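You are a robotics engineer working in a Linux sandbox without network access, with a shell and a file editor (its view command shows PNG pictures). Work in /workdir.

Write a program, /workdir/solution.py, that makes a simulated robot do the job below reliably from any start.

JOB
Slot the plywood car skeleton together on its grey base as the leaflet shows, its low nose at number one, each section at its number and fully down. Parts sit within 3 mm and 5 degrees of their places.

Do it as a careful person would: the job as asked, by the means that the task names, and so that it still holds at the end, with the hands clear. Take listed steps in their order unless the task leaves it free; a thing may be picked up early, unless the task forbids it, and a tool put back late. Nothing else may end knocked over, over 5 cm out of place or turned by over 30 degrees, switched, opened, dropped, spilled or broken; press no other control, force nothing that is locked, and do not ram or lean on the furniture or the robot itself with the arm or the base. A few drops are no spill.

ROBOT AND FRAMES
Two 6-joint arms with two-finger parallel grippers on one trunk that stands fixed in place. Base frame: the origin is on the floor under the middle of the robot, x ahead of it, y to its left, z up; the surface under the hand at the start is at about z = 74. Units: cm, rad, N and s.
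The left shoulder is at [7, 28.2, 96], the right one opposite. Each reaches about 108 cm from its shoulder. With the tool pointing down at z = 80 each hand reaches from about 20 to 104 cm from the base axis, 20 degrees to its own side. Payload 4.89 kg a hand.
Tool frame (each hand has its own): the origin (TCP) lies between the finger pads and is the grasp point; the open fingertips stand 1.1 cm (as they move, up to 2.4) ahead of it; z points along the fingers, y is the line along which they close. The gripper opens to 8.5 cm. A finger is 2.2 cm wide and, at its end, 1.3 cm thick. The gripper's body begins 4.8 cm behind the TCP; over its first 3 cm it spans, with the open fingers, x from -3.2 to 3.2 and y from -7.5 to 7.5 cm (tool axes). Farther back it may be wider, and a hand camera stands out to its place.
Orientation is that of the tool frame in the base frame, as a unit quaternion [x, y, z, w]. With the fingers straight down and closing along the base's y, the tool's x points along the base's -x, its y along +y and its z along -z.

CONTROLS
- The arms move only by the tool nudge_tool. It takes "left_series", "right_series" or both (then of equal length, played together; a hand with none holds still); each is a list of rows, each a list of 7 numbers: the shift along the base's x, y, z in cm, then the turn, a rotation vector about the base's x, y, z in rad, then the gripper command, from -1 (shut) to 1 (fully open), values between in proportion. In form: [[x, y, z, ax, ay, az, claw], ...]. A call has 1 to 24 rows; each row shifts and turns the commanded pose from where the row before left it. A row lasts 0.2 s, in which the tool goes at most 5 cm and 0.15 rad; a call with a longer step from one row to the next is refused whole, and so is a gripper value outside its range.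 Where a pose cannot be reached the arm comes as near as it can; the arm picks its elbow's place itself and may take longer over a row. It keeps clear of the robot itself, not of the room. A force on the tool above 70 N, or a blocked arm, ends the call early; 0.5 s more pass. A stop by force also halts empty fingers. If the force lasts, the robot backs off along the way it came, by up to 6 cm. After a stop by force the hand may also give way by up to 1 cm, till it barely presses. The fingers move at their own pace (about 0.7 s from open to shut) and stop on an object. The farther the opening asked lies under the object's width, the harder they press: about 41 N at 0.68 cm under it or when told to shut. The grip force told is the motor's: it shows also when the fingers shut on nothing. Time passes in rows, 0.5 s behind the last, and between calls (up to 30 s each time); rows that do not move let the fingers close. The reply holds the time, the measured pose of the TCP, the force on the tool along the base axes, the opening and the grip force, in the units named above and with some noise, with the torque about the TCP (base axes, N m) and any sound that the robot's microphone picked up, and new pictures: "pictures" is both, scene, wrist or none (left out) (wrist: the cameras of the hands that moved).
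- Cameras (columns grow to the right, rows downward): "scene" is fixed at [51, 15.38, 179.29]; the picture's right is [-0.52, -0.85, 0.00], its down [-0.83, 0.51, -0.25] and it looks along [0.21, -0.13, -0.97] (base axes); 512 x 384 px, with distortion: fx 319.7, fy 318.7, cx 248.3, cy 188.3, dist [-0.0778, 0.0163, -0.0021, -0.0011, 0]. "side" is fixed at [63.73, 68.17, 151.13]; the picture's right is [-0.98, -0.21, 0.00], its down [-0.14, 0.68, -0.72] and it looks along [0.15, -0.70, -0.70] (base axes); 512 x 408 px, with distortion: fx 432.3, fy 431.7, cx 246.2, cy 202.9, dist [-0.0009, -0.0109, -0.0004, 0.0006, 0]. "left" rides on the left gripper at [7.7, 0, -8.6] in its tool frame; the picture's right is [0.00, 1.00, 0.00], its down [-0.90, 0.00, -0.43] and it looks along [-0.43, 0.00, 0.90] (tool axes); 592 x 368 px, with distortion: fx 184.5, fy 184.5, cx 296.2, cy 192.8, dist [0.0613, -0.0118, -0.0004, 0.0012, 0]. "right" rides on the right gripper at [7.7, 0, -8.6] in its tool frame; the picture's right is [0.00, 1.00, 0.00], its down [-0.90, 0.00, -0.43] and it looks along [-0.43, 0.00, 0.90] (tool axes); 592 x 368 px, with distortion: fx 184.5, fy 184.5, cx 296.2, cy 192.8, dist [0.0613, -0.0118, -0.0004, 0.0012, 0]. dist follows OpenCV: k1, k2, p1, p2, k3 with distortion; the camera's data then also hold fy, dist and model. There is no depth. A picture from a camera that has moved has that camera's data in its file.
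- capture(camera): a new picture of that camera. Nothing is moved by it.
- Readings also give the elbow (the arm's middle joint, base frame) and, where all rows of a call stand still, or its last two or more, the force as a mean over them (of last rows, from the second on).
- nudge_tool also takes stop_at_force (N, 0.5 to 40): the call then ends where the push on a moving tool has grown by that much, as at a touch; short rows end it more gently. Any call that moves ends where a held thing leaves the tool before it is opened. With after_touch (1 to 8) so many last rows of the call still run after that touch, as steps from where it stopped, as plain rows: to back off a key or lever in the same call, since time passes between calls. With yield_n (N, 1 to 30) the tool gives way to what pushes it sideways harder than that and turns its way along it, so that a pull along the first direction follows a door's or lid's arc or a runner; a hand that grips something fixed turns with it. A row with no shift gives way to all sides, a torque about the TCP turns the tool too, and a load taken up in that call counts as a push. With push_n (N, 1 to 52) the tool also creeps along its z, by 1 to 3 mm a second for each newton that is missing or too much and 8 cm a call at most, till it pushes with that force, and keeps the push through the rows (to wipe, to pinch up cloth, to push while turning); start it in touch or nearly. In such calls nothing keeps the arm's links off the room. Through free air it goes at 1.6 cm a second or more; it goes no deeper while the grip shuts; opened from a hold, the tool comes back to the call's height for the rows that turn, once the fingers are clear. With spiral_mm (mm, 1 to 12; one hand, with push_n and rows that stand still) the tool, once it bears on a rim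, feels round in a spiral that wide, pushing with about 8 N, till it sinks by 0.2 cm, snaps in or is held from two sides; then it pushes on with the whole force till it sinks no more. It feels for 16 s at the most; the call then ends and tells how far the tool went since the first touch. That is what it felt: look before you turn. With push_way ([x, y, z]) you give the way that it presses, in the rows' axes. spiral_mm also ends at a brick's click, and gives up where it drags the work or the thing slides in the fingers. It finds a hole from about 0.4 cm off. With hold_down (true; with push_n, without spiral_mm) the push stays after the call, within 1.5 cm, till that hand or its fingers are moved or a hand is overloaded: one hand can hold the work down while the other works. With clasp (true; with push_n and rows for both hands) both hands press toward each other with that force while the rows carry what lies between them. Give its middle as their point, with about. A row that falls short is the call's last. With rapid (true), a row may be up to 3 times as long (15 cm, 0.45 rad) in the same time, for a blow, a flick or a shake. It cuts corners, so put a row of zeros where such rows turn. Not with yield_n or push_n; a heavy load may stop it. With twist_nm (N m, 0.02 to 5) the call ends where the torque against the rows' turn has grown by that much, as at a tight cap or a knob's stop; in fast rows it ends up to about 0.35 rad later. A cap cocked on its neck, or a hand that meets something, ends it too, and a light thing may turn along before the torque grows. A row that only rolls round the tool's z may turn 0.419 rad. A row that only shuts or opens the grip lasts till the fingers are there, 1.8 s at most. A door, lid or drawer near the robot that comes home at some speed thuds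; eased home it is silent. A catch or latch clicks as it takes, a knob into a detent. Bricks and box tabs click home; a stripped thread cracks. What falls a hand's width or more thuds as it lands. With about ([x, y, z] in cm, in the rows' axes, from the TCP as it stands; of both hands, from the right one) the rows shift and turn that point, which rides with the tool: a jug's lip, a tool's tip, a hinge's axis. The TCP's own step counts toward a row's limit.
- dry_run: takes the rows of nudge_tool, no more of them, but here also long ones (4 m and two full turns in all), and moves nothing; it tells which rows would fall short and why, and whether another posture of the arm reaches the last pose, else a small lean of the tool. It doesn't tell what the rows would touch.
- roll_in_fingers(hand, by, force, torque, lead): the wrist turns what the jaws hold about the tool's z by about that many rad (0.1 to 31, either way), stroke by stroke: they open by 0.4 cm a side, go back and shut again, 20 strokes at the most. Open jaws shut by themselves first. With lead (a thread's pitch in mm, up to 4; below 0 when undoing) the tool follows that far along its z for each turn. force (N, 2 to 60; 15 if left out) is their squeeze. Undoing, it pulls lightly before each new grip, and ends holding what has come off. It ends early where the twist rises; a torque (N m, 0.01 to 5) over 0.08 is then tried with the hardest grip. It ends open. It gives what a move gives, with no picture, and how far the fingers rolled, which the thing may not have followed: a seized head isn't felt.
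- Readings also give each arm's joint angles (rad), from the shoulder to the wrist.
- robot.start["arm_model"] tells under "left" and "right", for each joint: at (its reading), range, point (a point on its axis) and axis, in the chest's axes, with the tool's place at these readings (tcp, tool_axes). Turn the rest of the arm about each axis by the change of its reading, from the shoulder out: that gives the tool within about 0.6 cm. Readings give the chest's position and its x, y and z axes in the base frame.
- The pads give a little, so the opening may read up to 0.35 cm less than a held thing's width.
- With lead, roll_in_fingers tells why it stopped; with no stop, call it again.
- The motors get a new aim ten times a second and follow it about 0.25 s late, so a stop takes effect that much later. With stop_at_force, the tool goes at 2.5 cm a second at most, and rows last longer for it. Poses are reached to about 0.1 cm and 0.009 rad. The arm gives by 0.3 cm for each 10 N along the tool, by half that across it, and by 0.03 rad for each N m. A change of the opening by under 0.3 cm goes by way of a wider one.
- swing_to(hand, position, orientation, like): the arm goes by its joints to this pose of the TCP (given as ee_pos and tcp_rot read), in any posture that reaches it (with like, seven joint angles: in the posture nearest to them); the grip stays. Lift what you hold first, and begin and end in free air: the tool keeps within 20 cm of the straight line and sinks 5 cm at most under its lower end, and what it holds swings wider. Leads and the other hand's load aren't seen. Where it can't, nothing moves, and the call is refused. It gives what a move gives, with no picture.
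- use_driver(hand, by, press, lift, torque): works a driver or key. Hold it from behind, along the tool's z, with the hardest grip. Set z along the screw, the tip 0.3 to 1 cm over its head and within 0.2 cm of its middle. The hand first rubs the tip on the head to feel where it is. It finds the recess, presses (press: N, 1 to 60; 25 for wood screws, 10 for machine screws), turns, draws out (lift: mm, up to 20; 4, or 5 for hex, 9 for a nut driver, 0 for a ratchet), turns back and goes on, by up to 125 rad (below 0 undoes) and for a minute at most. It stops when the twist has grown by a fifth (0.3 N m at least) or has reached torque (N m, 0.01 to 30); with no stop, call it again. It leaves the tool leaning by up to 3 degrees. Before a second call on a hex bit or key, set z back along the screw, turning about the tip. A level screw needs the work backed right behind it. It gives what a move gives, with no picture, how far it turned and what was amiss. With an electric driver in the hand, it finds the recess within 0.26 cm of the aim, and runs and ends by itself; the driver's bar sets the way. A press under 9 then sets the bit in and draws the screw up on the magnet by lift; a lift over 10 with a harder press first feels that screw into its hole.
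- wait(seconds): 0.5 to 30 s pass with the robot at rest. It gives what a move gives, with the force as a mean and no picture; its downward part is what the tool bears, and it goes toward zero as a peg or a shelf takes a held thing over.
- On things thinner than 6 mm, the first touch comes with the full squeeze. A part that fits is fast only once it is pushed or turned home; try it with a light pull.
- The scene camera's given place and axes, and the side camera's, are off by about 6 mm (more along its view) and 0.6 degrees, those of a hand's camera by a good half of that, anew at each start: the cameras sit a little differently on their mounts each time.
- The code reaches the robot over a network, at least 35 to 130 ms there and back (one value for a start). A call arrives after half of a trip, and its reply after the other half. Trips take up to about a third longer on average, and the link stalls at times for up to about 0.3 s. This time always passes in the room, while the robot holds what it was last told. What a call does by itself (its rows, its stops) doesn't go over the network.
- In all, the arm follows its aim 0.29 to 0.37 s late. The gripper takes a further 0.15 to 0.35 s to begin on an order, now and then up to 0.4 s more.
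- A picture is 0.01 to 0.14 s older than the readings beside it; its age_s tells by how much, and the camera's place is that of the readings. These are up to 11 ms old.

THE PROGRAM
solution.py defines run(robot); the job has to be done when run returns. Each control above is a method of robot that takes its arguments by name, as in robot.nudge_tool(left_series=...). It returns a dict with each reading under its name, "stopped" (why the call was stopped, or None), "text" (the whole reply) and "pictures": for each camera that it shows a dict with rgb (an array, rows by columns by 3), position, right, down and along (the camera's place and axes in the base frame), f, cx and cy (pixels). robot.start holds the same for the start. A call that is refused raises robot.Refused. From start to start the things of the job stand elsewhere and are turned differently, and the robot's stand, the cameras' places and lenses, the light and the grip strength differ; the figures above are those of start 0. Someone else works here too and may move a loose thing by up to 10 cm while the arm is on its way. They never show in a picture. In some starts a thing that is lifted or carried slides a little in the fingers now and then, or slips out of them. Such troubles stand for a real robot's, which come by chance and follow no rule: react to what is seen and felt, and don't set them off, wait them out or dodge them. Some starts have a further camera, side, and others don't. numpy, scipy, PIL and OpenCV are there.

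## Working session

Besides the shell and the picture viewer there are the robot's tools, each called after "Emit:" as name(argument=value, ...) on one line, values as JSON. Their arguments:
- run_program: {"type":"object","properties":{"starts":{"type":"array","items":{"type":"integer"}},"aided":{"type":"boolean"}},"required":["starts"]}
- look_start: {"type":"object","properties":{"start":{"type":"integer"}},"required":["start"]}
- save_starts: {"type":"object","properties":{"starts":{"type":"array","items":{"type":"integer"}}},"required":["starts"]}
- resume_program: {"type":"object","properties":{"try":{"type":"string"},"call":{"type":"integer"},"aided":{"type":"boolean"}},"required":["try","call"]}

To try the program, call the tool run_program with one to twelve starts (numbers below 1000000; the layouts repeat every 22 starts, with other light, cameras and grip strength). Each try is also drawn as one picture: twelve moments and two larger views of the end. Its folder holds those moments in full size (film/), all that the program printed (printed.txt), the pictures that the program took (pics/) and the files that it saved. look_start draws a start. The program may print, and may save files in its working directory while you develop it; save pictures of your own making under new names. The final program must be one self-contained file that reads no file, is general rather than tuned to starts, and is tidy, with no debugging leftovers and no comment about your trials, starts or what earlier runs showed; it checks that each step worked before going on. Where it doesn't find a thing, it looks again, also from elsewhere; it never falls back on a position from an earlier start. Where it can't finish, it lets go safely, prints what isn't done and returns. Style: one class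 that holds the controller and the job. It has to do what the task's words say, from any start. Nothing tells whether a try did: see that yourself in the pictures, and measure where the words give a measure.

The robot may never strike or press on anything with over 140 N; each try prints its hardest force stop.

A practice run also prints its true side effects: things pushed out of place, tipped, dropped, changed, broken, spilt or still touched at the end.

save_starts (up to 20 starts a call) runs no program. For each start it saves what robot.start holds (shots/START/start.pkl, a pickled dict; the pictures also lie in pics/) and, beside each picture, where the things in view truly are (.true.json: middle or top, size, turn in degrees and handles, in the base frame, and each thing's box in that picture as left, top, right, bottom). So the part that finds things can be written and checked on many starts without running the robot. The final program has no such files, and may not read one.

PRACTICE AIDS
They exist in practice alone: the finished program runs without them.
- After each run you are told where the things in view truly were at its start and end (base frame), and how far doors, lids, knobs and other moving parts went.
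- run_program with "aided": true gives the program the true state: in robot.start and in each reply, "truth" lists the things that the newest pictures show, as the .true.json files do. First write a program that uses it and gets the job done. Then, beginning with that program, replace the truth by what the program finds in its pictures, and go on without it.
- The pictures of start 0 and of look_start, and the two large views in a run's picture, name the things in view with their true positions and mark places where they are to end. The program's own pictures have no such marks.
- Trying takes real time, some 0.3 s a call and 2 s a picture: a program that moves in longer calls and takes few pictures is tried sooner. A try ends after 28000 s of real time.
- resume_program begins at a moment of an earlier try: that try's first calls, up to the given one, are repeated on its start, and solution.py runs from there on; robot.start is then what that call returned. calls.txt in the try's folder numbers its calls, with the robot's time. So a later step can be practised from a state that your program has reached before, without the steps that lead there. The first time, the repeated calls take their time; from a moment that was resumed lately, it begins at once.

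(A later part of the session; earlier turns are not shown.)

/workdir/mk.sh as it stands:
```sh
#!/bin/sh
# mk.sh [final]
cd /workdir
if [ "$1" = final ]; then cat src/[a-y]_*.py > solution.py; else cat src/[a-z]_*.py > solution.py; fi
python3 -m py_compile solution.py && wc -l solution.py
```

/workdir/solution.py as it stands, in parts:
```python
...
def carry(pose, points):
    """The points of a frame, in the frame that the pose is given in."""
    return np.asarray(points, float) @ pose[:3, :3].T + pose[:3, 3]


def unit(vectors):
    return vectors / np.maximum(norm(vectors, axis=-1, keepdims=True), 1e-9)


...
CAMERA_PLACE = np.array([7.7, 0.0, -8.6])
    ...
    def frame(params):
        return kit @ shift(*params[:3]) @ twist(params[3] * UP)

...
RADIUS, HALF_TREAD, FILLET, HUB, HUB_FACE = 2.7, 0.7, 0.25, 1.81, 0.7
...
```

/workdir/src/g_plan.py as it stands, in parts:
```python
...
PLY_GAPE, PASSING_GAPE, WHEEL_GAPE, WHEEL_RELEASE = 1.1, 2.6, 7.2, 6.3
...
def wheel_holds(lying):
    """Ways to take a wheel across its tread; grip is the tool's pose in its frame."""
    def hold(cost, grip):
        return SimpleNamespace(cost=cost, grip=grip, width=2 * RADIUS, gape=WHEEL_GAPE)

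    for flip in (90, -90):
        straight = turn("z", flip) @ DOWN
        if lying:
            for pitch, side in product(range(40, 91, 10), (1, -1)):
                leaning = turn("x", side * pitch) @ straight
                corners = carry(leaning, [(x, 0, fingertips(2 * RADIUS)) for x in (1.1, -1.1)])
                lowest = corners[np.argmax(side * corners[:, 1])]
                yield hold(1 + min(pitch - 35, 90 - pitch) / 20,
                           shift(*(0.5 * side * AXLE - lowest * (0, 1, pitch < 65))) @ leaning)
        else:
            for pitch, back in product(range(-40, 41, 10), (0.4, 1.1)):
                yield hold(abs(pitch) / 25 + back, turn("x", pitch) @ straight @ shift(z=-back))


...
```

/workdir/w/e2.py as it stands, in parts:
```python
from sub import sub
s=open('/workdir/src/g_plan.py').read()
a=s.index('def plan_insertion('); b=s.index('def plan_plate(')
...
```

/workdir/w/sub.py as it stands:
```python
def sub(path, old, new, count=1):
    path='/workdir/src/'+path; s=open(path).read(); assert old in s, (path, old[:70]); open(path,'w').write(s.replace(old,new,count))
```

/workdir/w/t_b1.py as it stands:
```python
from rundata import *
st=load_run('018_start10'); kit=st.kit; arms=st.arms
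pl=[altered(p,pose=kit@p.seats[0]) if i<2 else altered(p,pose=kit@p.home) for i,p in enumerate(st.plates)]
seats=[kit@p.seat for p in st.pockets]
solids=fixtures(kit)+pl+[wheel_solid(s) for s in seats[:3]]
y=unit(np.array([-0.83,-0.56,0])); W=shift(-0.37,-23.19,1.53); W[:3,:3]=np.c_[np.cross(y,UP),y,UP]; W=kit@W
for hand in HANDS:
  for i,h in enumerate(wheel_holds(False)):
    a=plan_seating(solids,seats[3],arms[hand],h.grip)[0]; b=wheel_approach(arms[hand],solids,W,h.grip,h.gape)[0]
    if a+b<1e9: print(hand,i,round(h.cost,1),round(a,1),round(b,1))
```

```bash
cd /workdir/w; cp -r ../src src_v3b; python3 - <<'E'
from sub import sub
sub('g_plan.py','''    """Ways to take a wheel across its tread; grip is the tool's pose in its frame."""
    def hold(cost, grip):
        return SimpleNamespace(cost=cost, grip=grip, width=2 * RADIUS, gape=WHEEL_GAPE)
''','''    """Ways to take a wheel across its tread; grip is the tool's pose in its frame. The hub should show to the camera."""
    def hold(cost, grip):
        edge_on = abs(unit(carry(grip, CAMERA_PLACE))[1]) < 0.25
        return SimpleNamespace(cost=cost + 3 * edge_on, grip=grip, width=2 * RADIUS, gape=WHEEL_GAPE)
''')
E
python3 t_b1.py | grep right; cat > ../mkdrop.sh <<'E'
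#!/bin/sh
# mkdrop.sh MODE SEED
cd /workdir; ./mk.sh; printf "\n_MODE='$1'; _SEED=$2\n" >> solution.py; cat src/zz_drops.txt >> solution.py; python3 -m py_compile solution.py
E
chmod +x ../mkdrop.sh; ../mkdrop.sh A 1
```

```text
right 0 5.0 0.1 3.5
right 1 5.7 0.1 1.0
right 2 4.6 0.1 3.8
right 3 5.3 0.1 1.6
right 4 1.2 3.3 3.6
right 5 1.9 0.1 2.2
right 6 0.8 4.0 3.4
right 7 1.5 2.2 2.3
right 9 1.1 1.5 2.8
right 18 2.0 0.1 3.5
right 19 2.7 0.1 1.0
right 20 1.6 0.1 3.8
right 21 2.3 0.1 1.6
right 22 1.2 0.1 3.6
right 23 1.9 0.1 2.2
right 24 0.8 3.3 3.4
right 25 1.5 1.3 2.3
right 27 1.1 1.5 2.8
1753 solution.py
```

Emit:
run_program(starts=[0,1,2,3,4,5,6,7,8,9,10,11])

```text
start 0: the program ran to its end; ended at 428 s after 192 calls; force stops 0; side effects: none; picture: runs/019_start0/film.png
truly, at the start (base frame, cm): wooden wheel disc middle [65.5, -23.4, 77.5], turned -131.0 degrees; wooden wheel disc middle [75.5, -35.8, 74.7], turned 178.0 degrees; wooden wheel disc middle [93.9, -26.0, 77.5], turned 57.0 degrees; wooden wheel disc middle [91.1, -35.2, 76.7], turned 86.0 degrees; plywood side profile middle [87.1, 0.5, 80.7], turned -90.0 degrees; plywood side profile middle [92.6, 0.5, 80.7], turned -90.0 degrees; plywood section middle [69.7, 29.5, 77.6], turned -90.0 degrees; plywood section middle [79.1, 29.5, 78.1], turned -90.0 degrees; plywood section middle [93.2, 29.5, 79.4], turned -90.0 degrees; plywood section middle [83.8, 29.5, 80.1], turned -90.0 degrees; plywood section middle [88.5, 29.5, 79.9], turned -90.0 degrees; plywood section middle [74.4, 29.5, 79.5], turned -90.0 degrees; plywood section middle [65.0, 29.5, 78.7], turned -90.0 degrees; grey skeleton base middle [72.0, 0.5, 76.7], turned -90.0 degrees; skeleton project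 board middle [79.1, 4.0, 75.7], turned -90.0 degrees
truly, at the end (base frame, cm): wooden wheel disc middle [65.5, -23.4, 77.5], turned -131.0 degrees; wooden wheel disc middle [75.5, -35.8, 74.7], turned 178.0 degrees; wooden wheel disc middle [93.8, -26.0, 77.5], turned 57.0 degrees; wooden wheel disc middle [91.1, -35.2, 76.7], turned 86.0 degrees; plywood side profile middle [75.9, 0.5, 81.9], turned -90.0 degrees; plywood side profile middle [69.9, 0.6, 81.9], turned -90.0 degrees; plywood section middle [69.7, 29.5, 77.6], turned -90.0 degrees; plywood section middle [79.1, 29.5, 78.1], turned -90.0 degrees; plywood section middle [93.2, 29.5, 79.4], turned -90.0 degrees; plywood section middle [83.8, 29.5, 80.1], turned -90.0 degrees; plywood section middle [88.5, 29.5, 79.9], turned -90.0 degrees; plywood section middle [74.4, 29.5, 79.5], turned -90.0 degrees; plywood section middle [65.0, 29.5, 78.7], turned -90.0 degrees
calls | 192 | time | 427.9 | place_plate ('it slipped out of the fingers') | place_plate ('it slipped out of the fingers')

start 1: the program ran to its end; ended at 512 s after 229 calls; force stops 0; side effects: none; picture: runs/019_start1/film.png
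truly, at the start (base frame, cm): wooden wheel disc middle [94.7, -41.2, 76.7], turned 28.0 degrees; wooden wheel disc middle [79.6, -40.7, 76.7], turned -114.0 degrees; wooden wheel disc middle [100.1, -33.3, 77.5], turned 74.0 degrees; wooden wheel disc middle [80.2, -27.0, 77.5], turned 161.0 degrees; plywood side profile middle [92.1, -4.5, 80.7], turned -90.0 degrees; plywood side profile middle [97.6, -4.5, 80.7], turned -90.0 degrees; plywood section middle [74.7, 24.5, 77.6], turned -90.0 degrees; plywood section middle [84.1, 24.5, 78.1], turned -90.0 degrees; plywood section middle [98.2, 24.5, 79.4], turned -90.0 degrees; plywood section middle [88.8, 24.5, 80.1], turned -90.0 degrees; plywood section middle [93.5, 24.5, 79.9], turned -90.0 degrees; plywood section middle [79.4, 24.5, 79.5], turned -90.0 degrees; plywood section middle [70.0, 24.5, 78.7], turned -90.0 degrees; grey skeleton base middle [77.0, -4.5, 76.7], turned -90.0 degrees; skeleton project board middle [84.1, -1.0, 75.7], turned -90.0 degrees
truly, at the end (base frame, cm): wooden wheel disc middle [94.7, -41.2, 76.7], turned 28.0 degrees; wooden wheel disc middle [79.6, -40.7, 76.7], turned -114.0 degrees; wooden wheel disc middle [100.1, -33.3, 77.5], turned 74.0 degrees; wooden wheel disc middle [80.2, -27.0, 77.5], turned 161.0 degrees; plywood side profile middle [81.0, -4.6, 81.9], turned -90.0 degrees; plywood side profile middle [74.9, -4.5, 81.9], turned -90.0 degrees; plywood section middle [74.7, 24.5, 77.6], turned -90.0 degrees; plywood section middle [84.1, 24.5, 78.1], turned -90.0 degrees; plywood section middle [98.2, 24.5, 79.4], turned -90.0 degrees; plywood section middle [88.8, 24.5, 80.1], turned -90.0 degrees; plywood section middle [93.5, 24.5, 79.9], turned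 -90.0 degrees; plywood section middle [79.4, 24.5, 79.5], turned -90.0 degrees; plywood section middle [70.0, 24.5, 78.7], turned -90.0 degrees
calls | 229 | time | 511.8 | place_plate ('it slipped out of the fingers') | place_plate ('it slipped out of the fingers') | place_plate ('the fingers did not close on it')

start 2: the program ran to its end; ended at 724 s after 330 calls; force stops 0; side effects: none; picture: runs/019_start2/film.png
truly, at the start (base frame, cm): wooden wheel disc middle [68.1, -35.6, 76.7], turned -170.0 degrees; wooden wheel disc middle [94.1, -24.2, 77.5], turned -50.0 degrees; wooden wheel disc middle [86.4, -35.2, 76.7], turned 90.0 degrees; wooden wheel disc middle [61.9, -35.9, 76.7], turned 65.0 degrees; plywood side profile middle [87.1, 0.5, 80.7], turned -90.0 degrees; plywood side profile middle [92.6, 0.5, 80.7], turned -90.0 degrees; plywood section middle [69.7, 29.5, 77.6], turned -90.0 degrees; plywood section middle [79.1, 29.5, 78.1], turned -90.0 degrees; plywood section middle [93.2, 29.5, 79.4], turned -90.0 degrees; plywood section middle [83.8, 29.5, 80.1], turned -90.0 degrees; plywood section middle [88.5, 29.5, 79.9], turned -90.0 degrees; plywood section middle [74.4, 29.5, 79.5], turned -90.0 degrees; plywood section middle [65.0, 29.5, 78.7], turned -90.0 degrees; grey skeleton base middle [72.0, 0.5, 76.7], turned -90.0 degrees; skeleton project board middle [79.1, 4.0, 75.7], turned -90.0 degrees
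truly, at the end (base frame, cm): wooden wheel disc middle [68.1, -35.6, 76.7], turned -170.0 degrees; wooden wheel disc middle [94.1, -24.2, 77.5], turned -50.0 degrees; wooden wheel disc middle [86.4, -35.2, 76.7], turned 90.0 degrees; wooden wheel disc middle [61.9, -35.9, 76.7], turned 65.0 degrees; plywood side profile middle [80.1, 0.6, 77.3], turned -89.0 degrees; plywood side profile middle [92.6, 0.5, 80.7], turned -90.0 degrees; plywood section middle [69.7, 29.5, 77.6], turned -90.0 degrees; plywood section middle [79.1, 29.5, 78.1], turned -90.0 degrees; plywood section middle [93.2, 29.5, 79.4], turned -90.0 degrees; plywood section middle [83.8, 29.5, 80.1], turned -90.0 degrees; plywood section middle [88.5, 29.5, 79.9], turned -90.0 degrees; plywood section middle [74.4, 29.5, 79.5], turned -90.0 degrees; plywood section middle [65.0, 29.5, 78.7], turned -90.0 degrees
Not done: the far side profile is not in place. Last try: the fingers did not close on it.
Not done: the near side profile is not in place.
calls | 330 | time | 724.4 | place_plate ('it slipped out of the fingers') | place_plate ('the fingers did not close on it') | place_plate ('the fingers did not close on it') | place_plate ('the fingers did not close on it') | place_plate ('the fingers did not close on it') | place_plate ('the fingers did not close on it') | place_plate ('the fingers did not close on it') | place_plate ('the fingers did not close on it')

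start 3: the program ran to its end; ended at 948 s after 380 calls; force stops 0; side effects: none; picture: runs/019_start3/film.png
truly, at the start (base frame, cm): wooden wheel disc middle [64.4, -44.8, 76.7], turned 24.0 degrees; wooden wheel disc middle [94.3, -33.0, 77.5], turned -99.0 degrees; wooden wheel disc middle [100.5, -11.3, 76.7], turned -120.0 degrees; wooden wheel disc middle [78.0, -32.2, 77.5], turned -151.0 degrees; plywood side profile middle [87.1, -9.5, 80.7], turned -90.0 degrees; plywood side profile middle [92.6, -9.5, 80.7], turned -90.0 degrees; plywood section middle [69.7, 19.5, 77.6], turned -90.0 degrees; plywood section middle [79.1, 19.5, 78.1], turned -90.0 degrees; plywood section middle [93.2, 19.5, 79.4], turned -90.0 degrees; plywood section middle [83.8, 19.5, 80.1], turned -90.0 degrees; plywood section middle [88.5, 19.5, 79.9], turned -90.0 degrees; plywood section middle [74.4, 19.5, 79.5], turned -90.0 degrees; plywood section middle [65.0, 19.5, 78.7], turned -90.0 degrees; grey skeleton base middle [72.0, -9.5, 76.7], turned -90.0 degrees; skeleton project board middle [79.1, -6.0, 75.7], turned -90.0 degrees
truly, at the end (base frame, cm): wooden wheel disc middle [64.4, -44.8, 76.7], turned 24.0 degrees; wooden wheel disc middle [94.3, -33.0, 77.5], turned -99.0 degrees; wooden wheel disc middle [100.5, -11.3, 76.7], turned -120.0 degrees; wooden wheel disc middle [78.0, -32.2, 77.5], turned -151.0 degrees; plywood side profile middle [75.7, -9.5, 81.9], turned -90.0 degrees; plywood side profile middle [79.5, -9.2, 79.6], turned -88.0 degrees; plywood section middle [69.6, 19.5, 77.6], turned -90.0 degrees; plywood section middle [79.0, 19.5, 78.1], turned -90.0 degrees; plywood section middle [93.1, 19.5, 79.4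], turned -90.0 degrees; plywood section middle [83.7, 19.5, 80.1], turned -90.0 degrees; plywood section middle [88.4, 19.5, 79.9], turned -90.0 degrees; plywood section middle [74.3, 19.5, 79.5], turned -90.0 degrees; plywood section middle [64.9, 19.5, 78.7], turned -90.0 degrees
Not done: the near side profile is not in place. Last try: the fingers cannot get at it.
calls | 380 | time | 947.4 | place_plate ('it slipped out of the fingers') | place_plate ('it slipped out of the fingers') | place_plate ('the fingers did not close on it') | place_plate ('the fingers did not close on it') | place_plate ('it met something on its way down') | place_plate ('it met something on its way down') | place_plate ('it met something on its way down') | place_plate ('the fingers cannot get at it') | place_plate ('the fingers cannot get at it')

start 4: the program ran to its end; ended at 713 s after 333 calls; force stops 0; side effects: none; picture: runs/019_start4/film.png
truly, at the start (base frame, cm): wooden wheel disc middle [88.7, -17.2, 77.5], turned -45.0 degrees; wooden wheel disc middle [95.5, -18.6, 77.5], turned -139.0 degrees; wooden wheel disc middle [73.7, -24.8, 76.7], turned -156.0 degrees; wooden wheel disc middle [72.9, -12.4, 77.5], turned 13.0 degrees; plywood side profile middle [87.1, 10.5, 80.7], turned -90.0 degrees; plywood side profile middle [92.6, 10.5, 80.7], turned -90.0 degrees; plywood section middle [69.7, 39.5, 77.6], turned -90.0 degrees; plywood section middle [79.1, 39.5, 78.1], turned -90.0 degrees; plywood section middle [93.2, 39.5, 79.4], turned -90.0 degrees; plywood section middle [83.8, 39.5, 80.1], turned -90.0 degrees; plywood section middle [88.5, 39.5, 79.9], turned -90.0 degrees; plywood section middle [74.4, 39.5, 79.5],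 turned -90.0 degrees; plywood section middle [65.0, 39.5, 78.7], turned -90.0 degrees; grey skeleton base middle [72.0, 10.5, 76.7], turned -90.0 degrees
truly, at the end (base frame, cm): wooden wheel disc middle [88.7, -17.2, 77.5], turned -45.0 degrees; wooden wheel disc middle [95.5, -18.6, 77.5], turned -139.0 degrees; wooden wheel disc middle [73.7, -24.8, 76.7], turned -156.0 degrees; wooden wheel disc middle [72.9, -12.4, 77.5], turned 13.0 degrees; plywood side profile middle [80.0, 10.8, 77.4], turned -89.0 degrees; plywood side profile middle [92.6, 10.5, 80.7], turned -90.0 degrees; plywood section middle [69.7, 39.5, 77.6], turned -90.0 degrees; plywood section middle [79.1, 39.5, 78.1], turned -90.0 degrees; plywood section middle [93.2, 39.5, 79.4], turned -90.0 degrees; plywood section middle [83.8, 39.5, 80.1], turned -90.0 degrees; plywood section middle [88.5, 39.5, 79.9], turned -90.0 degrees; plywood section middle [74.4, 39.5, 79.5], turned -90.0 degrees; plywood section middle [65.0, 39.5, 78.7], turned -90.0 degrees
Not done: the far side profile is not in place. Last try: the fingers did not close on it.
Not done: the near side profile is not in place.
calls | 333 | time | 712.5 | place_plate ('it slipped out of the fingers') | place_plate ('the fingers did not close on it') | place_plate ('the fingers did not close on it') | place_plate ('the fingers did not close on it') | place_plate ('the fingers did not close on it') | place_plate ('the fingers did not close on it') | place_plate ('the fingers did not close on it') | place_plate ('the fingers did not close on it')

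start 5: the program ran to its end; ended at 629 s after 269 calls; force stops 0; side effects: none; picture: runs/019_start5/film.png
truly, at the start (base frame, cm): wooden wheel disc middle [64.1, -35.1, 76.7], turned 119.0 degrees; wooden wheel disc middle [94.7, -27.3, 77.5], turned 9.0 degrees; wooden wheel disc middle [83.8, -35.9, 76.7], turned -117.0 degrees; wooden wheel disc middle [88.0, -29.0, 77.5], turned 50.0 degrees; plywood side profile middle [87.1, 0.5, 80.7], turned -90.0 degrees; plywood side profile middle [92.6, 0.5, 80.7], turned -90.0 degrees; plywood section middle [69.7, 29.5, 77.6], turned -90.0 degrees; plywood section middle [79.1, 29.5, 78.1], turned -90.0 degrees; plywood section middle [93.2, 29.5, 79.4], turned -90.0 degrees; plywood section middle [83.8, 29.5, 80.1], turned -90.0 degrees; plywood section middle [88.5, 29.5, 79.9], turned -90.0 degrees; plywood section middle [74.4, 29.5, 79.5], turned -90.0 degrees; plywood section middle [65.0, 29.5, 78.7], turned -90.0 degrees; grey skeleton base middle [72.0, 0.5, 76.7], turned -90.0 degrees; skeleton project board middle [79.1, 4.0, 75.7], turned -90.0 degrees
truly, at the end (base frame, cm): wooden wheel disc middle [64.1, -35.1, 76.7], turned 119.0 degrees; wooden wheel disc middle [94.8, -27.4, 77.5], turned 8.0 degrees; wooden wheel disc middle [83.8, -35.9, 76.7], turned -117.0 degrees; wooden wheel disc middle [88.2, -29.1, 77.5], turned 50.0 degrees; plywood side profile middle [90.8, 1.5, 80.4], turned -89.0 degrees; plywood side profile middle [93.1, 0.4, 80.7], turned -90.0 degrees; plywood section middle [70.3, 29.5, 77.6], turned -90.0 degrees; plywood section middle [79.7, 29.4, 78.1], turned -90.0 degrees; plywood section middle [93.8, 29.4, 79.4], turned -90.0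 degrees; plywood section middle [84.4, 29.4, 80.1], turned -90.0 degrees; plywood section middle [89.1, 29.4, 79.9], turned -90.0 degrees; plywood section middle [75.0, 29.5, 79.5], turned -90.0 degrees; plywood section middle [65.6, 29.5, 78.7], turned -90.0 degrees
Not done: the far side profile is not in place. Last try: the fingers cannot get at it.
Not done: the near side profile is not in place.
calls | 269 | time | 629.2 | place_plate ('it slipped out of the fingers') | place_plate ('it slipped out of the fingers') | place_plate ('the fingers cannot get at it') | place_plate ('the fingers cannot get at it') | place_plate ('the fingers cannot get at it') | place_plate ('the fingers cannot get at it') | place_plate ('the fingers cannot get at it')

start 6: the program ran to its end; ended at 735 s after 334 calls; force stops 0; side effects: none; picture: runs/019_start6/film.png
truly, at the start (base frame, cm): wooden wheel disc middle [64.4, -18.0, 77.5], turned 16.0 degrees; wooden wheel disc middle [75.1, -30.1, 74.7], turned -18.0 degrees; wooden wheel disc middle [94.4, -21.9, 77.5], turned -71.0 degrees; wooden wheel disc middle [88.0, -19.2, 77.5], turned 78.0 degrees; plywood side profile middle [87.1, 5.5, 80.7], turned -90.0 degrees; plywood side profile middle [92.6, 5.5, 80.7], turned -90.0 degrees; plywood section middle [69.7, 34.5, 77.6], turned -90.0 degrees; plywood section middle [79.1, 34.5, 78.1], turned -90.0 degrees; plywood section middle [93.2, 34.5, 79.4], turned -90.0 degrees; plywood section middle [83.8, 34.5, 80.1], turned -90.0 degrees; plywood section middle [88.5, 34.5, 79.9], turned -90.0 degrees; plywood section middle [74.4, 34.5, 79.5], turned -90.0 degrees; plywood section middle [65.0, 34.5, 78.7], turned -90.0 degrees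; grey skeleton base middle [72.0, 5.5, 76.7], turned -90.0 degrees; skeleton project board middle [79.1, 9.0, 75.7], turned -90.0 degrees
truly, at the end (base frame, cm): wooden wheel disc middle [64.4, -18.0, 77.5], turned 16.0 degrees; wooden wheel disc middle [75.1, -30.1, 74.7], turned -18.0 degrees; wooden wheel disc middle [94.4, -21.9, 77.5], turned -71.0 degrees; wooden wheel disc middle [88.0, -19.2, 77.5], turned 78.0 degrees; plywood side profile middle [80.0, 6.0, 77.4], turned -89.0 degrees; plywood side profile middle [92.6, 5.5, 80.7], turned -90.0 degrees; plywood section middle [69.7, 34.5, 77.6], turned -90.0 degrees; plywood section middle [79.1, 34.5, 78.1], turned -90.0 degrees; plywood section middle [93.2, 34.5, 79.4], turned -90.0 degrees; plywood section middle [83.8, 34.5, 80.1], turned -90.0 degrees; plywood section middle [88.5, 34.5, 79.9], turned -90.0 degrees; plywood section middle [74.4, 34.5, 79.5], turned -90.0 degrees; plywood section middle [65.0, 34.5, 78.7], turned -90.0 degrees
Not done: the far side profile is not in place. Last try: the fingers did not close on it.
Not done: the near side profile is not in place.
calls | 334 | time | 735.0 | place_plate ('it slipped out of the fingers') | place_plate ('the fingers did not close on it') | place_plate ('the fingers did not close on it') | place_plate ('the fingers did not close on it') | place_plate ('the fingers did not close on it') | place_plate ('the fingers did not close on it') | place_plate ('the fingers did not close on it') | place_plate ('the fingers did not close on it')

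start 7: the program ran to its end; ended at 375 s after 187 calls; force stops 0; side effects: none; picture: runs/019_start7/film.png
truly, at the start (base frame, cm): wooden wheel disc middle [79.1, -40.3, 76.7], turned -60.0 degrees; wooden wheel disc middle [102.2, -29.4, 76.7], turned 91.0 degrees; wooden wheel disc middle [67.9, -39.3, 76.7], turned -118.0 degrees; wooden wheel disc middle [70.4, -30.7, 77.5], turned 149.0 degrees; plywood side profile middle [87.1, -4.5, 80.7], turned -90.0 degrees; plywood side profile middle [92.6, -4.5, 80.7], turned -90.0 degrees; plywood section middle [69.7, 24.5, 77.6], turned -90.0 degrees; plywood section middle [79.1, 24.5, 78.1], turned -90.0 degrees; plywood section middle [93.2, 24.5, 79.4], turned -90.0 degrees; plywood section middle [83.8, 24.5, 80.1], turned -90.0 degrees; plywood section middle [88.5, 24.5, 79.9], turned -90.0 degrees; plywood section middle [74.4, 24.5, 79.5], turned -90.0 degrees; plywood section middle [65.0, 24.5, 78.7], turned -90.0 degrees; grey skeleton base middle [72.0, -4.5, 76.7], turned -90.0 degrees; skeleton project board middle [79.1, -1.0, 75.7], turned -90.0 degrees
truly, at the end (base frame, cm): wooden wheel disc middle [79.1, -40.3, 76.7], turned -60.0 degrees; wooden wheel disc middle [102.2, -29.4, 76.7], turned 91.0 degrees; wooden wheel disc middle [67.9, -39.3, 76.7], turned -118.0 degrees; wooden wheel disc middle [70.4, -30.7, 77.5], turned 149.0 degrees; plywood side profile middle [75.9, -4.5, 81.9], turned -90.0 degrees; plywood side profile middle [70.0, -4.6, 81.9], turned -90.0 degrees; plywood section middle [69.7, 24.5, 77.6], turned -90.0 degrees; plywood section middle [79.1, 24.5, 78.1], turned -90.0 degrees; plywood section middle [93.2, 24.5, 79.4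], turned -90.0 degrees; plywood section middle [83.8, 24.5, 80.1], turned -90.0 degrees; plywood section middle [88.5, 24.5, 79.9], turned -90.0 degrees; plywood section middle [74.4, 24.5, 79.5], turned -90.0 degrees; plywood section middle [65.0, 24.5, 78.7], turned -90.0 degrees
calls | 187 | time | 374.9 | place_plate ('it slipped out of the fingers') | place_plate ('it slipped out of the fingers')

start 8: the program ran to its end; ended at 978 s after 386 calls; force stops 0; side effects: none; picture: runs/019_start8/film.png
truly, at the start (base frame, cm): wooden wheel disc middle [60.0, -32.6, 76.7], turned -78.0 degrees; wooden wheel disc middle [79.3, -33.7, 77.5], turned -4.0 degrees; wooden wheel disc middle [102.3, -24.8, 74.7], turned -106.0 degrees; wooden wheel disc middle [90.1, 1.2, 77.5], turned -92.0 degrees; plywood side profile middle [87.1, -4.5, 80.7], turned -90.0 degrees; plywood side profile middle [92.6, -4.5, 80.7], turned -90.0 degrees; plywood section middle [69.7, 24.5, 77.6], turned -90.0 degrees; plywood section middle [79.1, 24.5, 78.1], turned -90.0 degrees; plywood section middle [93.2, 24.5, 79.4], turned -90.0 degrees; plywood section middle [83.8, 24.5, 80.1], turned -90.0 degrees; plywood section middle [88.5, 24.5, 79.9], turned -90.0 degrees; plywood section middle [74.4, 24.5, 79.5], turned -90.0 degrees; plywood section middle [65.0, 24.5, 78.7], turned -90.0 degrees; grey skeleton base middle [72.0, -4.5, 76.7], turned -90.0 degrees; skeleton project board middle [79.1, -1.0, 75.7], turned -90.0 degrees
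truly, at the end (base frame, cm): wooden wheel disc middle [60.0, -32.6, 76.7], turned -78.0 degrees; wooden wheel disc middle [79.3, -33.7, 77.5], turned -4.0 degrees; wooden wheel disc middle [102.3, -24.8, 74.7], turned -106.0 degrees; wooden wheel disc middle [90.1, 1.2, 77.5], turned -92.0 degrees; plywood side profile middle [75.8, -4.5, 81.9], turned -90.0 degrees; plywood side profile middle [81.1, -4.2, 78.0], turned -90.0 degrees; plywood section middle [69.7, 24.5, 77.6], turned -90.0 degrees; plywood section middle [79.1, 24.5, 78.1], turned -90.0 degrees; plywood section middle [93.2, 24.5, 79.4], turned -90.0 degrees; plywood section middle [83.8, 24.5, 80.1], turned -90.0 degrees; plywood section middle [88.5, 24.5, 79.9], turned -90.0 degrees; plywood section middle [74.4, 24.5, 79.5], turned -90.0 degrees; plywood section middle [65.0, 24.5, 78.7], turned -90.0 degrees
Not done: the near side profile is not in place. Last try: the fingers cannot get at it.
calls | 386 | time | 977.8 | place_plate ('it slipped out of the fingers') | place_plate ('it slipped out of the fingers') | place_plate ('the fingers did not close on it') | place_plate ('the fingers did not close on it') | place_plate ('the fingers did not close on it') | place_plate ('the fingers did not close on it') | place_plate ('the fingers cannot get at it') | place_plate ('the fingers did not close on it') | place_plate ('the fingers cannot get at it')

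start 9: the program ran to its end; ended at 727 s after 334 calls; force stops 0; side effects: none; picture: runs/019_start9/film.png
truly, at the start (base frame, cm): wooden wheel disc middle [62.6, -23.4, 77.5], turned -26.0 degrees; wooden wheel disc middle [78.2, -23.0, 77.5], turned 178.0 degrees; wooden wheel disc middle [80.9, -36.4, 76.7], turned -43.0 degrees; wooden wheel disc middle [97.5, -17.4, 76.7], turned -78.0 degrees; plywood side profile middle [87.1, 0.5, 80.7], turned -90.0 degrees; plywood side profile middle [92.6, 0.5, 80.7], turned -90.0 degrees; plywood section middle [69.7, 29.5, 77.6], turned -90.0 degrees; plywood section middle [79.1, 29.5, 78.1], turned -90.0 degrees; plywood section middle [93.2, 29.5, 79.4], turned -90.0 degrees; plywood section middle [83.8, 29.5, 80.1], turned -90.0 degrees; plywood section middle [88.5, 29.5, 79.9], turned -90.0 degrees; plywood section middle [74.4, 29.5, 79.5], turned -90.0 degrees; plywood section middle [65.0, 29.5, 78.7], turned -90.0 degrees; grey skeleton base middle [72.0, 0.5, 76.7], turned -90.0 degrees; skeleton project board middle [79.1, 4.0, 75.7], turned -90.0 degrees
truly, at the end (base frame, cm): wooden wheel disc middle [62.6, -23.4, 77.5], turned -26.0 degrees; wooden wheel disc middle [78.2, -23.0, 77.5], turned 178.0 degrees; wooden wheel disc middle [80.9, -36.4, 76.7], turned -43.0 degrees; wooden wheel disc middle [97.5, -17.4, 76.7], turned -78.0 degrees; plywood side profile middle [80.0, 0.6, 77.4], turned -89.0 degrees; plywood side profile middle [92.6, 0.5, 80.7], turned -90.0 degrees; plywood section middle [69.7, 29.5, 77.6], turned -90.0 degrees; plywood section middle [79.1, 29.5, 78.1], turned -90.0 degrees; plywood section middle [93.2, 29.5, 79.4], turned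 -90.0 degrees; plywood section middle [83.8, 29.5, 80.1], turned -90.0 degrees; plywood section middle [88.5, 29.5, 79.9], turned -90.0 degrees; plywood section middle [74.4, 29.5, 79.5], turned -90.0 degrees; plywood section middle [65.0, 29.5, 78.7], turned -90.0 degrees
Not done: the far side profile is not in place. Last try: the fingers did not close on it.
Not done: the near side profile is not in place.
calls | 334 | time | 726.9 | place_plate ('it slipped out of the fingers') | place_plate ('the fingers did not close on it') | place_plate ('the fingers did not close on it') | place_plate ('the fingers did not close on it') | place_plate ('the fingers did not close on it') | place_plate ('the fingers did not close on it') | place_plate ('the fingers did not close on it') | place_plate ('the fingers did not close on it')

start 10: the program ran to its end; ended at 715 s after 332 calls; force stops 0; side effects: none; picture: runs/019_start10/film.png
truly, at the start (base frame, cm): wooden wheel disc middle [83.9, -15.9, 77.5], turned -107.0 degrees; wooden wheel disc middle [71.7, -22.7, 77.5], turned -56.0 degrees; wooden wheel disc middle [101.8, -19.3, 76.7], turned -115.0 degrees; wooden wheel disc middle [91.8, -20.5, 77.5], turned 104.0 degrees; plywood side profile middle [87.1, 0.5, 80.7], turned -90.0 degrees; plywood side profile middle [92.6, 0.5, 80.7], turned -90.0 degrees; plywood section middle [69.7, 29.5, 77.6], turned -90.0 degrees; plywood section middle [79.1, 29.5, 78.1], turned -90.0 degrees; plywood section middle [93.2, 29.5, 79.4], turned -90.0 degrees; plywood section middle [83.8, 29.5, 80.1], turned -90.0 degrees; plywood section middle [88.5, 29.5, 79.9], turned -90.0 degrees; plywood section middle [74.4, 29.5, 79.5], turned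 -90.0 degrees; plywood section middle [65.0, 29.5, 78.7], turned -90.0 degrees; grey skeleton base middle [72.0, 0.5, 76.7], turned -90.0 degrees; skeleton project board middle [79.1, 4.0, 75.7], turned -90.0 degrees
truly, at the end (base frame, cm): wooden wheel disc middle [83.9, -15.9, 77.5], turned -107.0 degrees; wooden wheel disc middle [71.7, -22.7, 77.5], turned -56.0 degrees; wooden wheel disc middle [101.8, -19.3, 76.7], turned -115.0 degrees; wooden wheel disc middle [91.8, -20.5, 77.5], turned 104.0 degrees; plywood side profile middle [76.0, 0.4, 81.9], turned -90.0 degrees; plywood side profile middle [70.0, 0.4, 81.9], turned -90.0 degrees; plywood section middle [69.7, 29.5, 77.6], turned -90.0 degrees; plywood section middle [79.1, 29.5, 78.1], turned -90.0 degrees; plywood section middle [93.2, 29.5, 79.4], turned -90.0 degrees; plywood section middle [83.8, 29.5, 80.1], turned -90.0 degrees; plywood section middle [88.5, 29.5, 79.9], turned -90.0 degrees; plywood section middle [74.4, 29.5, 79.5], turned -90.0 degrees; plywood section middle [65.0, 29.5, 78.7], turned -90.0 degrees
calls | 332 | time | 715.0 | place_plate ('it slipped out of the fingers') | place_plate ('the fingers met something on their way down') | place_plate ('the fingers met something on their way down') | place_plate ('the fingers met something on their way down') | place_plate ('it does not sit in its place') | place_plate ('it slipped out of the fingers')

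start 11: the program ran to its end; ended at 741 s after 329 calls; force stops 0; side effects: none; picture: runs/019_start11/film.png
truly, at the start (base frame, cm): wooden wheel disc middle [94.1, -33.6, 77.5], turned 3.0 degrees; wooden wheel disc middle [66.7, -31.0, 77.5], turned 12.0 degrees; wooden wheel disc middle [79.2, -35.5, 77.5], turned -109.0 degrees; wooden wheel disc middle [96.1, -17.7, 77.5], turned 76.0 degrees; plywood side profile middle [87.1, -9.5, 80.7], turned -90.0 degrees; plywood side profile middle [92.6, -9.5, 80.7], turned -90.0 degrees; plywood section middle [69.7, 19.5, 77.6], turned -90.0 degrees; plywood section middle [79.1, 19.5, 78.1], turned -90.0 degrees; plywood section middle [93.2, 19.5, 79.4], turned -90.0 degrees; plywood section middle [83.8, 19.5, 80.1], turned -90.0 degrees; plywood section middle [88.5, 19.5, 79.9], turned -90.0 degrees; plywood section middle [74.4, 19.5, 79.5], turned -90.0 degrees; plywood section middle [65.0, 19.5, 78.7], turned -90.0 degrees; grey skeleton base middle [72.0, -9.5, 76.7], turned -90.0 degrees; skeleton project board middle [79.1, -6.0, 75.7], turned -90.0 degrees
truly, at the end (base frame, cm): wooden wheel disc middle [94.1, -33.6, 77.5], turned 3.0 degrees; wooden wheel disc middle [66.7, -31.0, 77.5], turned 12.0 degrees; wooden wheel disc middle [79.2, -35.5, 77.5], turned -109.0 degrees; wooden wheel disc middle [99.1, -18.1, 74.7], turned 97.0 degrees; plywood side profile middle [79.8, -9.5, 77.4], turned -90.0 degrees; plywood side profile middle [92.6, -9.5, 80.7], turned -90.0 degrees; plywood section middle [69.7, 19.5, 77.6], turned -90.0 degrees; plywood section middle [79.1, 19.5, 78.1], turned -90.0 degrees; plywood section middle [93.2, 19.5, 79.4], turned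 -90.0 degrees; plywood section middle [83.8, 19.5, 80.1], turned -90.0 degrees; plywood section middle [88.5, 19.5, 79.9], turned -90.0 degrees; plywood section middle [74.4, 19.5, 79.5], turned -90.0 degrees; plywood section middle [65.0, 19.5, 78.7], turned -90.0 degrees
Not done: the far side profile is not in place. Last try: the fingers did not close on it.
Not done: the near side profile is not in place.
calls | 329 | time | 740.4 | place_plate ('it slipped out of the fingers') | place_plate ('the fingers did not close on it') | place_plate ('the fingers did not close on it') | place_plate ('the fingers did not close on it') | place_plate ('the fingers did not close on it') | place_plate ('the fingers did not close on it') | place_plate ('the fingers did not close on it') | place_plate ('the fingers did not close on it')
```

```bash
cd /workdir; awk '/DROP/{f=1} f{print; n++} n>90{exit}' runs/019_start2/log.txt | grep -v "capture\|fit_standing\|match_crest" | cut -c1-250; ls runs/019_start2/film
```

```text
   DROP the far side profile 6 5 11
#43 t83 L n11 d[-11.12   0.06  12.07] r0.009 g1.0  -> [ 3.96  2.52 25.05] F[-0.21, -0.37, -0.2] T[0.02, -0.02, 0.02] o1.0 0.1N heard: thud
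#44 t85 L n6 d[0. 0. 0.] r0.000 g0.0  -> [ 3.97  2.52 25.03] F[-0.26, 0.12, 0.03] T[0.04, 0.0, 0.02] o0.01 24.1N
!! place_plate RuntimeError('it slipped out of the fingers')
== find_plate the far side profile
#45 t89 R n16 d[-28.04  -8.94   3.43] r1.602 g8.5  -> [-19.72 -46.68  26.19] F[-0.2, -1.1, 0.7] T[0.01, -0.02, 0.02] o8.51 0.1N
#46 t91 L n6 d[ 1.77  4.04 -3.23] r0.435 g8.5  -> [ 5.79  6.66 21.81] F[-0.9, 0.3, -0.1] T[-0.02, -0.02, 0.02] o8.5 0.1N
#48 t94 L n12 d[-6.8   0.44 -0.69] r0.878 g8.5  -> [-1.05  7.06 21.14] F[0.7, 0.2, 0.2] T[-0.04, 0.02, -0.01] o8.5 0.0N
#50 t98 L n14 d[10.01 -7.11  1.15] r1.130 g8.5  -> [ 9.01  0.01 22.42] F[0.7, -0.3, -0.5] T[0.02, 0.02, -0.01] o8.5 0.1N
#52 t100 L n7 d[-14.46  -0.01  -1.61] r0.646 g8.5  -> [-5.41  0.01 20.71] F[1.3, -0.4, 0.4] T[0.05, -0.01, 0.0] o8.5 0.0N
#54 t104 L n13 d[-14.58  45.47   5.3 ] r0.646 g8.5  -> [-20.1  45.4  26.1] F[-0.2, 0.8, -0.9] T[-0.02, -0.01, -0.01] o8.5 0.0N
#55 t107 R n14 d[18.8  39.49 -5.09] r1.118 g8.5  -> [-1.15 -7.26 21.23] F[0.4, 1.0, -0.9] T[-0.05, 0.01, 0.0] o8.51 0.1N
#57 t111 R n12 d[6.88 0.64 0.57] r0.882 g8.5  -> [ 5.85 -6.48 21.68] F[0.0, -0.2, 0.3] T[-0.02, 0.02, 0.01] o8.51 0.0N
   fit_base  share 1.0 moved [-0.    0.01  0.  ] [0.   0.   0.03]  at 
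   fit_plate the far side profile share [0.12 0.19 0.18 0.17 0.24 0.13] moved [-0.05 -0.07 -0.04] [-1.32  0.96 -0.01] misfit 0.20 at [ 4.07 -0.05 -0.04] x[0.0, 1.0, -0.02] y[-1.0, -0.0, -0.02] z[-0.02, 0.02, 1.0]
   fit_plate the far side profile share [0.11 0.24 0.17 0.18 0.22 0.14] moved [0.06 0.02 0.32] [-0.91  0.25 -0.15] misfit 0.35 at [3.98 0.06 1.22] x[0.0, 1.0, -0.0] y[-1.0, 0.0, -0.02] z[-0.02, 0.0, 1.0]
   fit_plate the far side profile share [0.16 0.22 0.17 0.2  0.27 0.13] moved [ 0.02 -0.18  0.38] [-3.02  0.35  0.17] misfit 0.44 at [4.18 0.02 2.18] x[-0.0, 1.0, -0.01] y[-1.0, -0.0, -0.05] z[-0.05, 0.01, 1.0]
   fit_plate the far side profile share [0.15 0.17 0.16 0.17 0.2  0.13] moved [ 0.17 -0.01 -0.08] [ 1.84  0.21 -0.69] misfit 0.30 at [ 3.98  0.13 13.63] x[0.01, 1.0, -0.0] y[-1.0, 0.01, 0.03] z[0.03, 0.0, 1.0]
   fit_plate the far side profile share [0.18 0.24 0.14 0.23 0.35 0.22] moved [0.32 0.07 0.24] [-0.01 -1.46 -0.2 ] misfit 0.36 at [15.03  2.06 -0.96] x[-0.0, 1.0, 0.03] y[-1.0, -0.0, -0.0] z[-0.0, -0.03, 1.0]
   fit_plate the far side profile share [0.11 0.21 0.13 0.16 0.28 0.2 ] moved [-0.   -0.01 -0.16] [0.09 0.43 0.04] misfit 0.17 at [ 3.91  2.4  -0.16] x[0.0, 1.0, -0.01] y[-1.0, 0.0, 0.0] z[0.0, 0.01, 1.0]
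   fit_plate the far side profile share [0.79 0.78 0.78 0.63 0.75 0.69] moved [ 0.01  0.6  -0.11] [ 3.5   0.82 -0.11] misfit 0.36 at [13.41  0.02 -1.11] x[-0.0, 1.0, 0.0] y[-0.41, 0.0, -0.91] z[-0.91, -0.0, 0.41]
   fit_plate the far side profile share [0.54 0.51 0.65 0.54 0.53 0.55] moved [-0.63  0.43 -0.12] [4.43 4.94 0.33] misfit 0.85 at [13.69  0.01 -0.3 ] x[-0.0, 1.0, -0.01] y[-0.34, -0.01, -0.94] z[-0.94, -0.0, 0.34]
   fit_plate the far side profile share [0.4  0.44 0.5  0.43 0.42 0.44] moved [-0.08  0.99 -0.36] [8.31 1.89 0.34] misfit 0.71 at [13.78  0.08  0.13] x[-0.01, 1.0, 0.0] y[-0.27, -0.0, -0.96] z[-0.96, -0.01, 0.27]
   locate_plate 0.77 [13.41  0.02 -1.11] x[-0.0, 1.0, 0.0] y[-0.41, 0.0, -0.91] z[-0.91, -0.0, 0.41] (7s)
== inspect
#59 t123 R n22 d[-14.59  15.51  -4.3 ] r1.842 g8.5  -> [-8.75  9.04 17.32] F[1.0, 0.5, -0.3] T[0.0, -0.04, -0.03] o8.51 0.0N
#61 t126 R n9 d[ 22.43 -19.07   1.08] r0.606 g8.5  -> [13.69 -9.94 18.32] F[0.8, -0.1, -0.2] T[0.01, 0.0, 0.04] o8.51 0.0N
#63 t131 R n19 d[ 0.35 -3.16 -3.45] r2.270 g8.5  -> [ 14.01 -13.2   14.89] F[0.2, 0.1, -0.2] T[-0.01, -0.01, -0.02] o8.51 0.1N
#65 t135 R n19 d[-13.61 -14.78   7.22] r2.262 g8.5  -> [  0.48 -27.98  22.08] F[-0.1, -0.9, 0.1] T[0.01, -0.03, -0.02] o8.51 0.1N
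#67 t137 R n6 d[15.7   1.96  0.48] r0.261 g8.5  -> [ 16.07 -26.05  22.35] F[0.8, 0.0, 0.3] T[0.02, -0.05, -0.03] o8.51 0.0N
#69 t142 R n17 d[ -8.08 -11.76   0.21] r1.574 g8.5  -> [  8.04 -37.73  22.66] F[-0.2, 0.6, 0.6] T[0.05, -0.02, 0.01] o8.51 0.0N
#71 t146 R n16 d[-27.97  -8.78   3.35] r1.603 g8.5  -> [-20.   -46.67  26.12] F[0.9, -0.1, 0.3] T[0.01, -0.01, 0.02] o8.51 0.1N
#72 t149 L n13 d[ 33.7  -35.43  -7.69] r0.002 g8.5  -> [13.55  9.94 18.35] F[0.3, -0.8, 0.3] T[0.0, 0.0, -0.05] o8.5 0.2N
#74 t154 L n19 d[ 0.51  3.16 -3.48] r2.268 g8.5  -> [14.   13.13 14.95] F[-0.1, -0.2, -1.2] T[-0.02, 0.03, 0.02] o8.5 0.0N
#76 t159 L n23 d[-22.79 -22.1    2.43] r2.313 g8.5  -> [-8.99 -8.87 17.42] F[0.1, 0.0, 0.1] T[-0.04, 0.03, -0.01] o8.5 0.0N
   fit_base  share 1.0 moved [0.01 0.02 0.  ] [0.   0.   0.12]  at 
== find_wheels
   fit_wheel  share 1.0 moved [ 0.01 -0.    0.  ] [-0.02 -0.    0.18]  at [ 14.32 -35.71   0.69] x[-0.01, 1.0, 0.0] y[-1.0, -0.01, 0.01] z[0.01, 0.0, 1.0]
   fit_wheel  share 1.0 moved [ 0.01 -0.01  0.04] [0.33 0.   0.18]  at [ -4.   -36.09   0.74] x[0.99, 0.17, -0.0] y[-0.17, 0.99, 0.01] z[0.0, -0.01, 1.0]
   fit_wheel  share 1.0 moved [-0.01  0.01  0.02] [ 0.11  0.   -0.15]  at [ 22.09 -24.74   1.52] x[-0.64, 0.77, 0.0] y[-0.77, -0.64, 0.0] z[0.0, 0.0, 1.0]
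   fit_wheel  share 0.95 moved [-0.02 -0.03  0.03] [-0.05 -0.    0.17]  at [-10.17 -36.44   0.74] x[0.42, 0.91, 0.0] y[-0.91, 0.42, 0.0] z[0.0, -0.0, 1.0]
   fit_wheel  share 1.0 moved [ 0.29 -0.32 -0.02] [ 0.55 -0.    0.35]  at [ 14.32 -35.71   0.68] x[-0.01, 1.0, 0.0] y[-1.0, -0.01, 0.01] z[0.01, 0.0, 1.0]
   fit_wheel  share 0.95 moved [0.4  0.42 0.04] [-0.02  0.    4.99]  at [-10.17 -36.44   0.74] x[0.42, 0.91, -0.0] y[-0.91, 0.42, -0.0] z[-0.0, 0.0, 1.0]
   fit_wheel  share 1.0 moved [ 0.18 -0.21  0.02] [ 0.04  0.   10.  ]  at [ 22.09 -24.74   1.52] x[-0.64, 0.77, 0.0] y[-0.77, -0.64, 0.0] z[0.0, 0.0, 1.0]
   fit_wheel  share 1.0 moved [ 0.   -0.59  0.04] [ 0.32 -0.    9.76]  at [ -4.   -36.09   0.74] x[0.99, 0.17, 0.0] y[-0.17, 0.99, 0.01] z[0.0, -0.01, 1.0]
== place_plate the far side profile
   plan_plate (1s) cost=12.0 width=0.4 gape=2.1 hand=left grip [ 2.1   0.   11.33] [ 0.  0. -1.]
#78 t166 L n14 d[10.35 10.99 -0.51] r1.576 g2.1  -> [ 1.5   2.09 16.91] F[-0.6, 0.5, -0.2] T[-0.01, 0.03, -0.02] o2.07 0.0N
#79 t168 L n6 d[-0.15  0.02 -2.99] r0.000 g2.1 {'stop_at_force': 5} -> [ 1.38  2.12 13.88] F[-0.4, -1.2, 0.2] T[-0.01, 0.0, 0.0] o2.07 0.0N
#80 t172 L n16 d[-0.03 -0.01 -7.96] r0.000 g2.1 {'stop_at_force': 5} -> [1.33 2.04 5.92] F[-0.3, 0.8, -0.6] T[0.0, 0.0, 0.03] o2.07 0.0N
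#81 t174 L n6 d[ 2.02  0.07 -1.96] r0.000 g2.1 {'stop_at_force': 5} -> [3.43 2.1  3.91] F[0.0, 0.1, 0.4] T[-0.03, 0.0, -0.01] o2.07 0.0N
#82 t176 L n1 d[0. 0. 0.] r0.000 g0.0  -> [3.45 2.07 4.33] F[0.15, 0.08, 3.9] T[0.04, -0.68, -0.07] o1.04 29.9N
#83 t178 L n1 d[0. 0. 0.] r0.000 g2.1  -> [3.47 2.08 4.34] F[0.61, -0.23, 1.53] T[-0.02, 0.01, -0.03] o2.19 0.2N
#84 t179 L n2 d[-2.    0.    1.96] r0.000 g2.1  -> [1.44 2.22 5.96] F[0.3, 0.5, -0.9] T[-0.03, 0.02, 0.01] o2.19 0.2N
!! place_plate RuntimeError('the fingers did not close on it')
== find_plate the far side profile
#85 t180 L n4 d[ 0.    0.   10.96] r0.000 g2.1  -> [ 1.45  2.24 16.97] F[0.4, 0.3, 0.0] T[0.0, -0.01, 0.04] o2.19 0.1N
#86 t186 L n24 d[10.29  3.27  3.61] r2.455 g8.5  -> [11.71  5.52 20.43] F[0.0, 0.0, -0.2] T[0.01, 0.01, -0.02] o8.5 0.1N
#87 t188 L n9 d[3.43 1.1  1.22] r0.837 g8.5  -> [15.13  6.59 21.54] F[0.0, 0.0, 0.6] T[0.0, -0.02, -0.02] o8.5 0.0N
#89 t192 L n12 d[-6.7   0.54 -0.42] r0.869 g8.5  -> [ 8.46  7.14 21.13] F[0.0, 1.0, 0.2] T[0.0, -0.02, 0.03] o8.5 0.1N
#91 t195 L n14 d[ 4.66 -4.52  1.16] r1.130 g8.5  -> [13.    2.57 22.43] F[-0.8, 0.6, 0.2] T[-0.02, -0.03, 0.0] o8.5 0.1N
#93 t198 L n7 d[-9.01 -2.56 -1.62] r0.646 g8.5  -> [ 4.2  -0.01 20.79] F[0.1, 0.2, -0.4] T[-0.01, -0.02, 0.0] o8.5 0.1N
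#95 t201 L n14 d[-24.2   45.47   5.22] r0.644 g8.5  -> [-20.03  45.65  26.11] F[-0.1, -1.0, -0.1] T[-0.01, -0.02, -0.02] o8.5 0.0N
#96 t205 R n14 d[28.49 39.52 -5.  ] r1.125 g8.5  -> [ 8.18 -7.4  20.92] F[-0.2, -0.3, -0.6] T[0.02, -0.04, 0.01] o8.51 0.1N
#98 t208 R n12 d[6.99 0.84 0.88] r0.885 g8.5  -> [15.42 -6.31 21.89] F[-0.6, 0.3, -0.2] T[0.0, 0.0, -0.02] o8.51 0.1N
   fit_base  share 1.0 moved [-0.01 -0.01  0.  ] [ 0.    0.   -0.08]  at 
00_0s.png
01_30s.png
02_59s.png
03_104s.png
04_142s.png
05_178s.png
06_227s.png
07_290s.png
08_367s.png
09_509s.png
10_630s.png
11_724s.png
```

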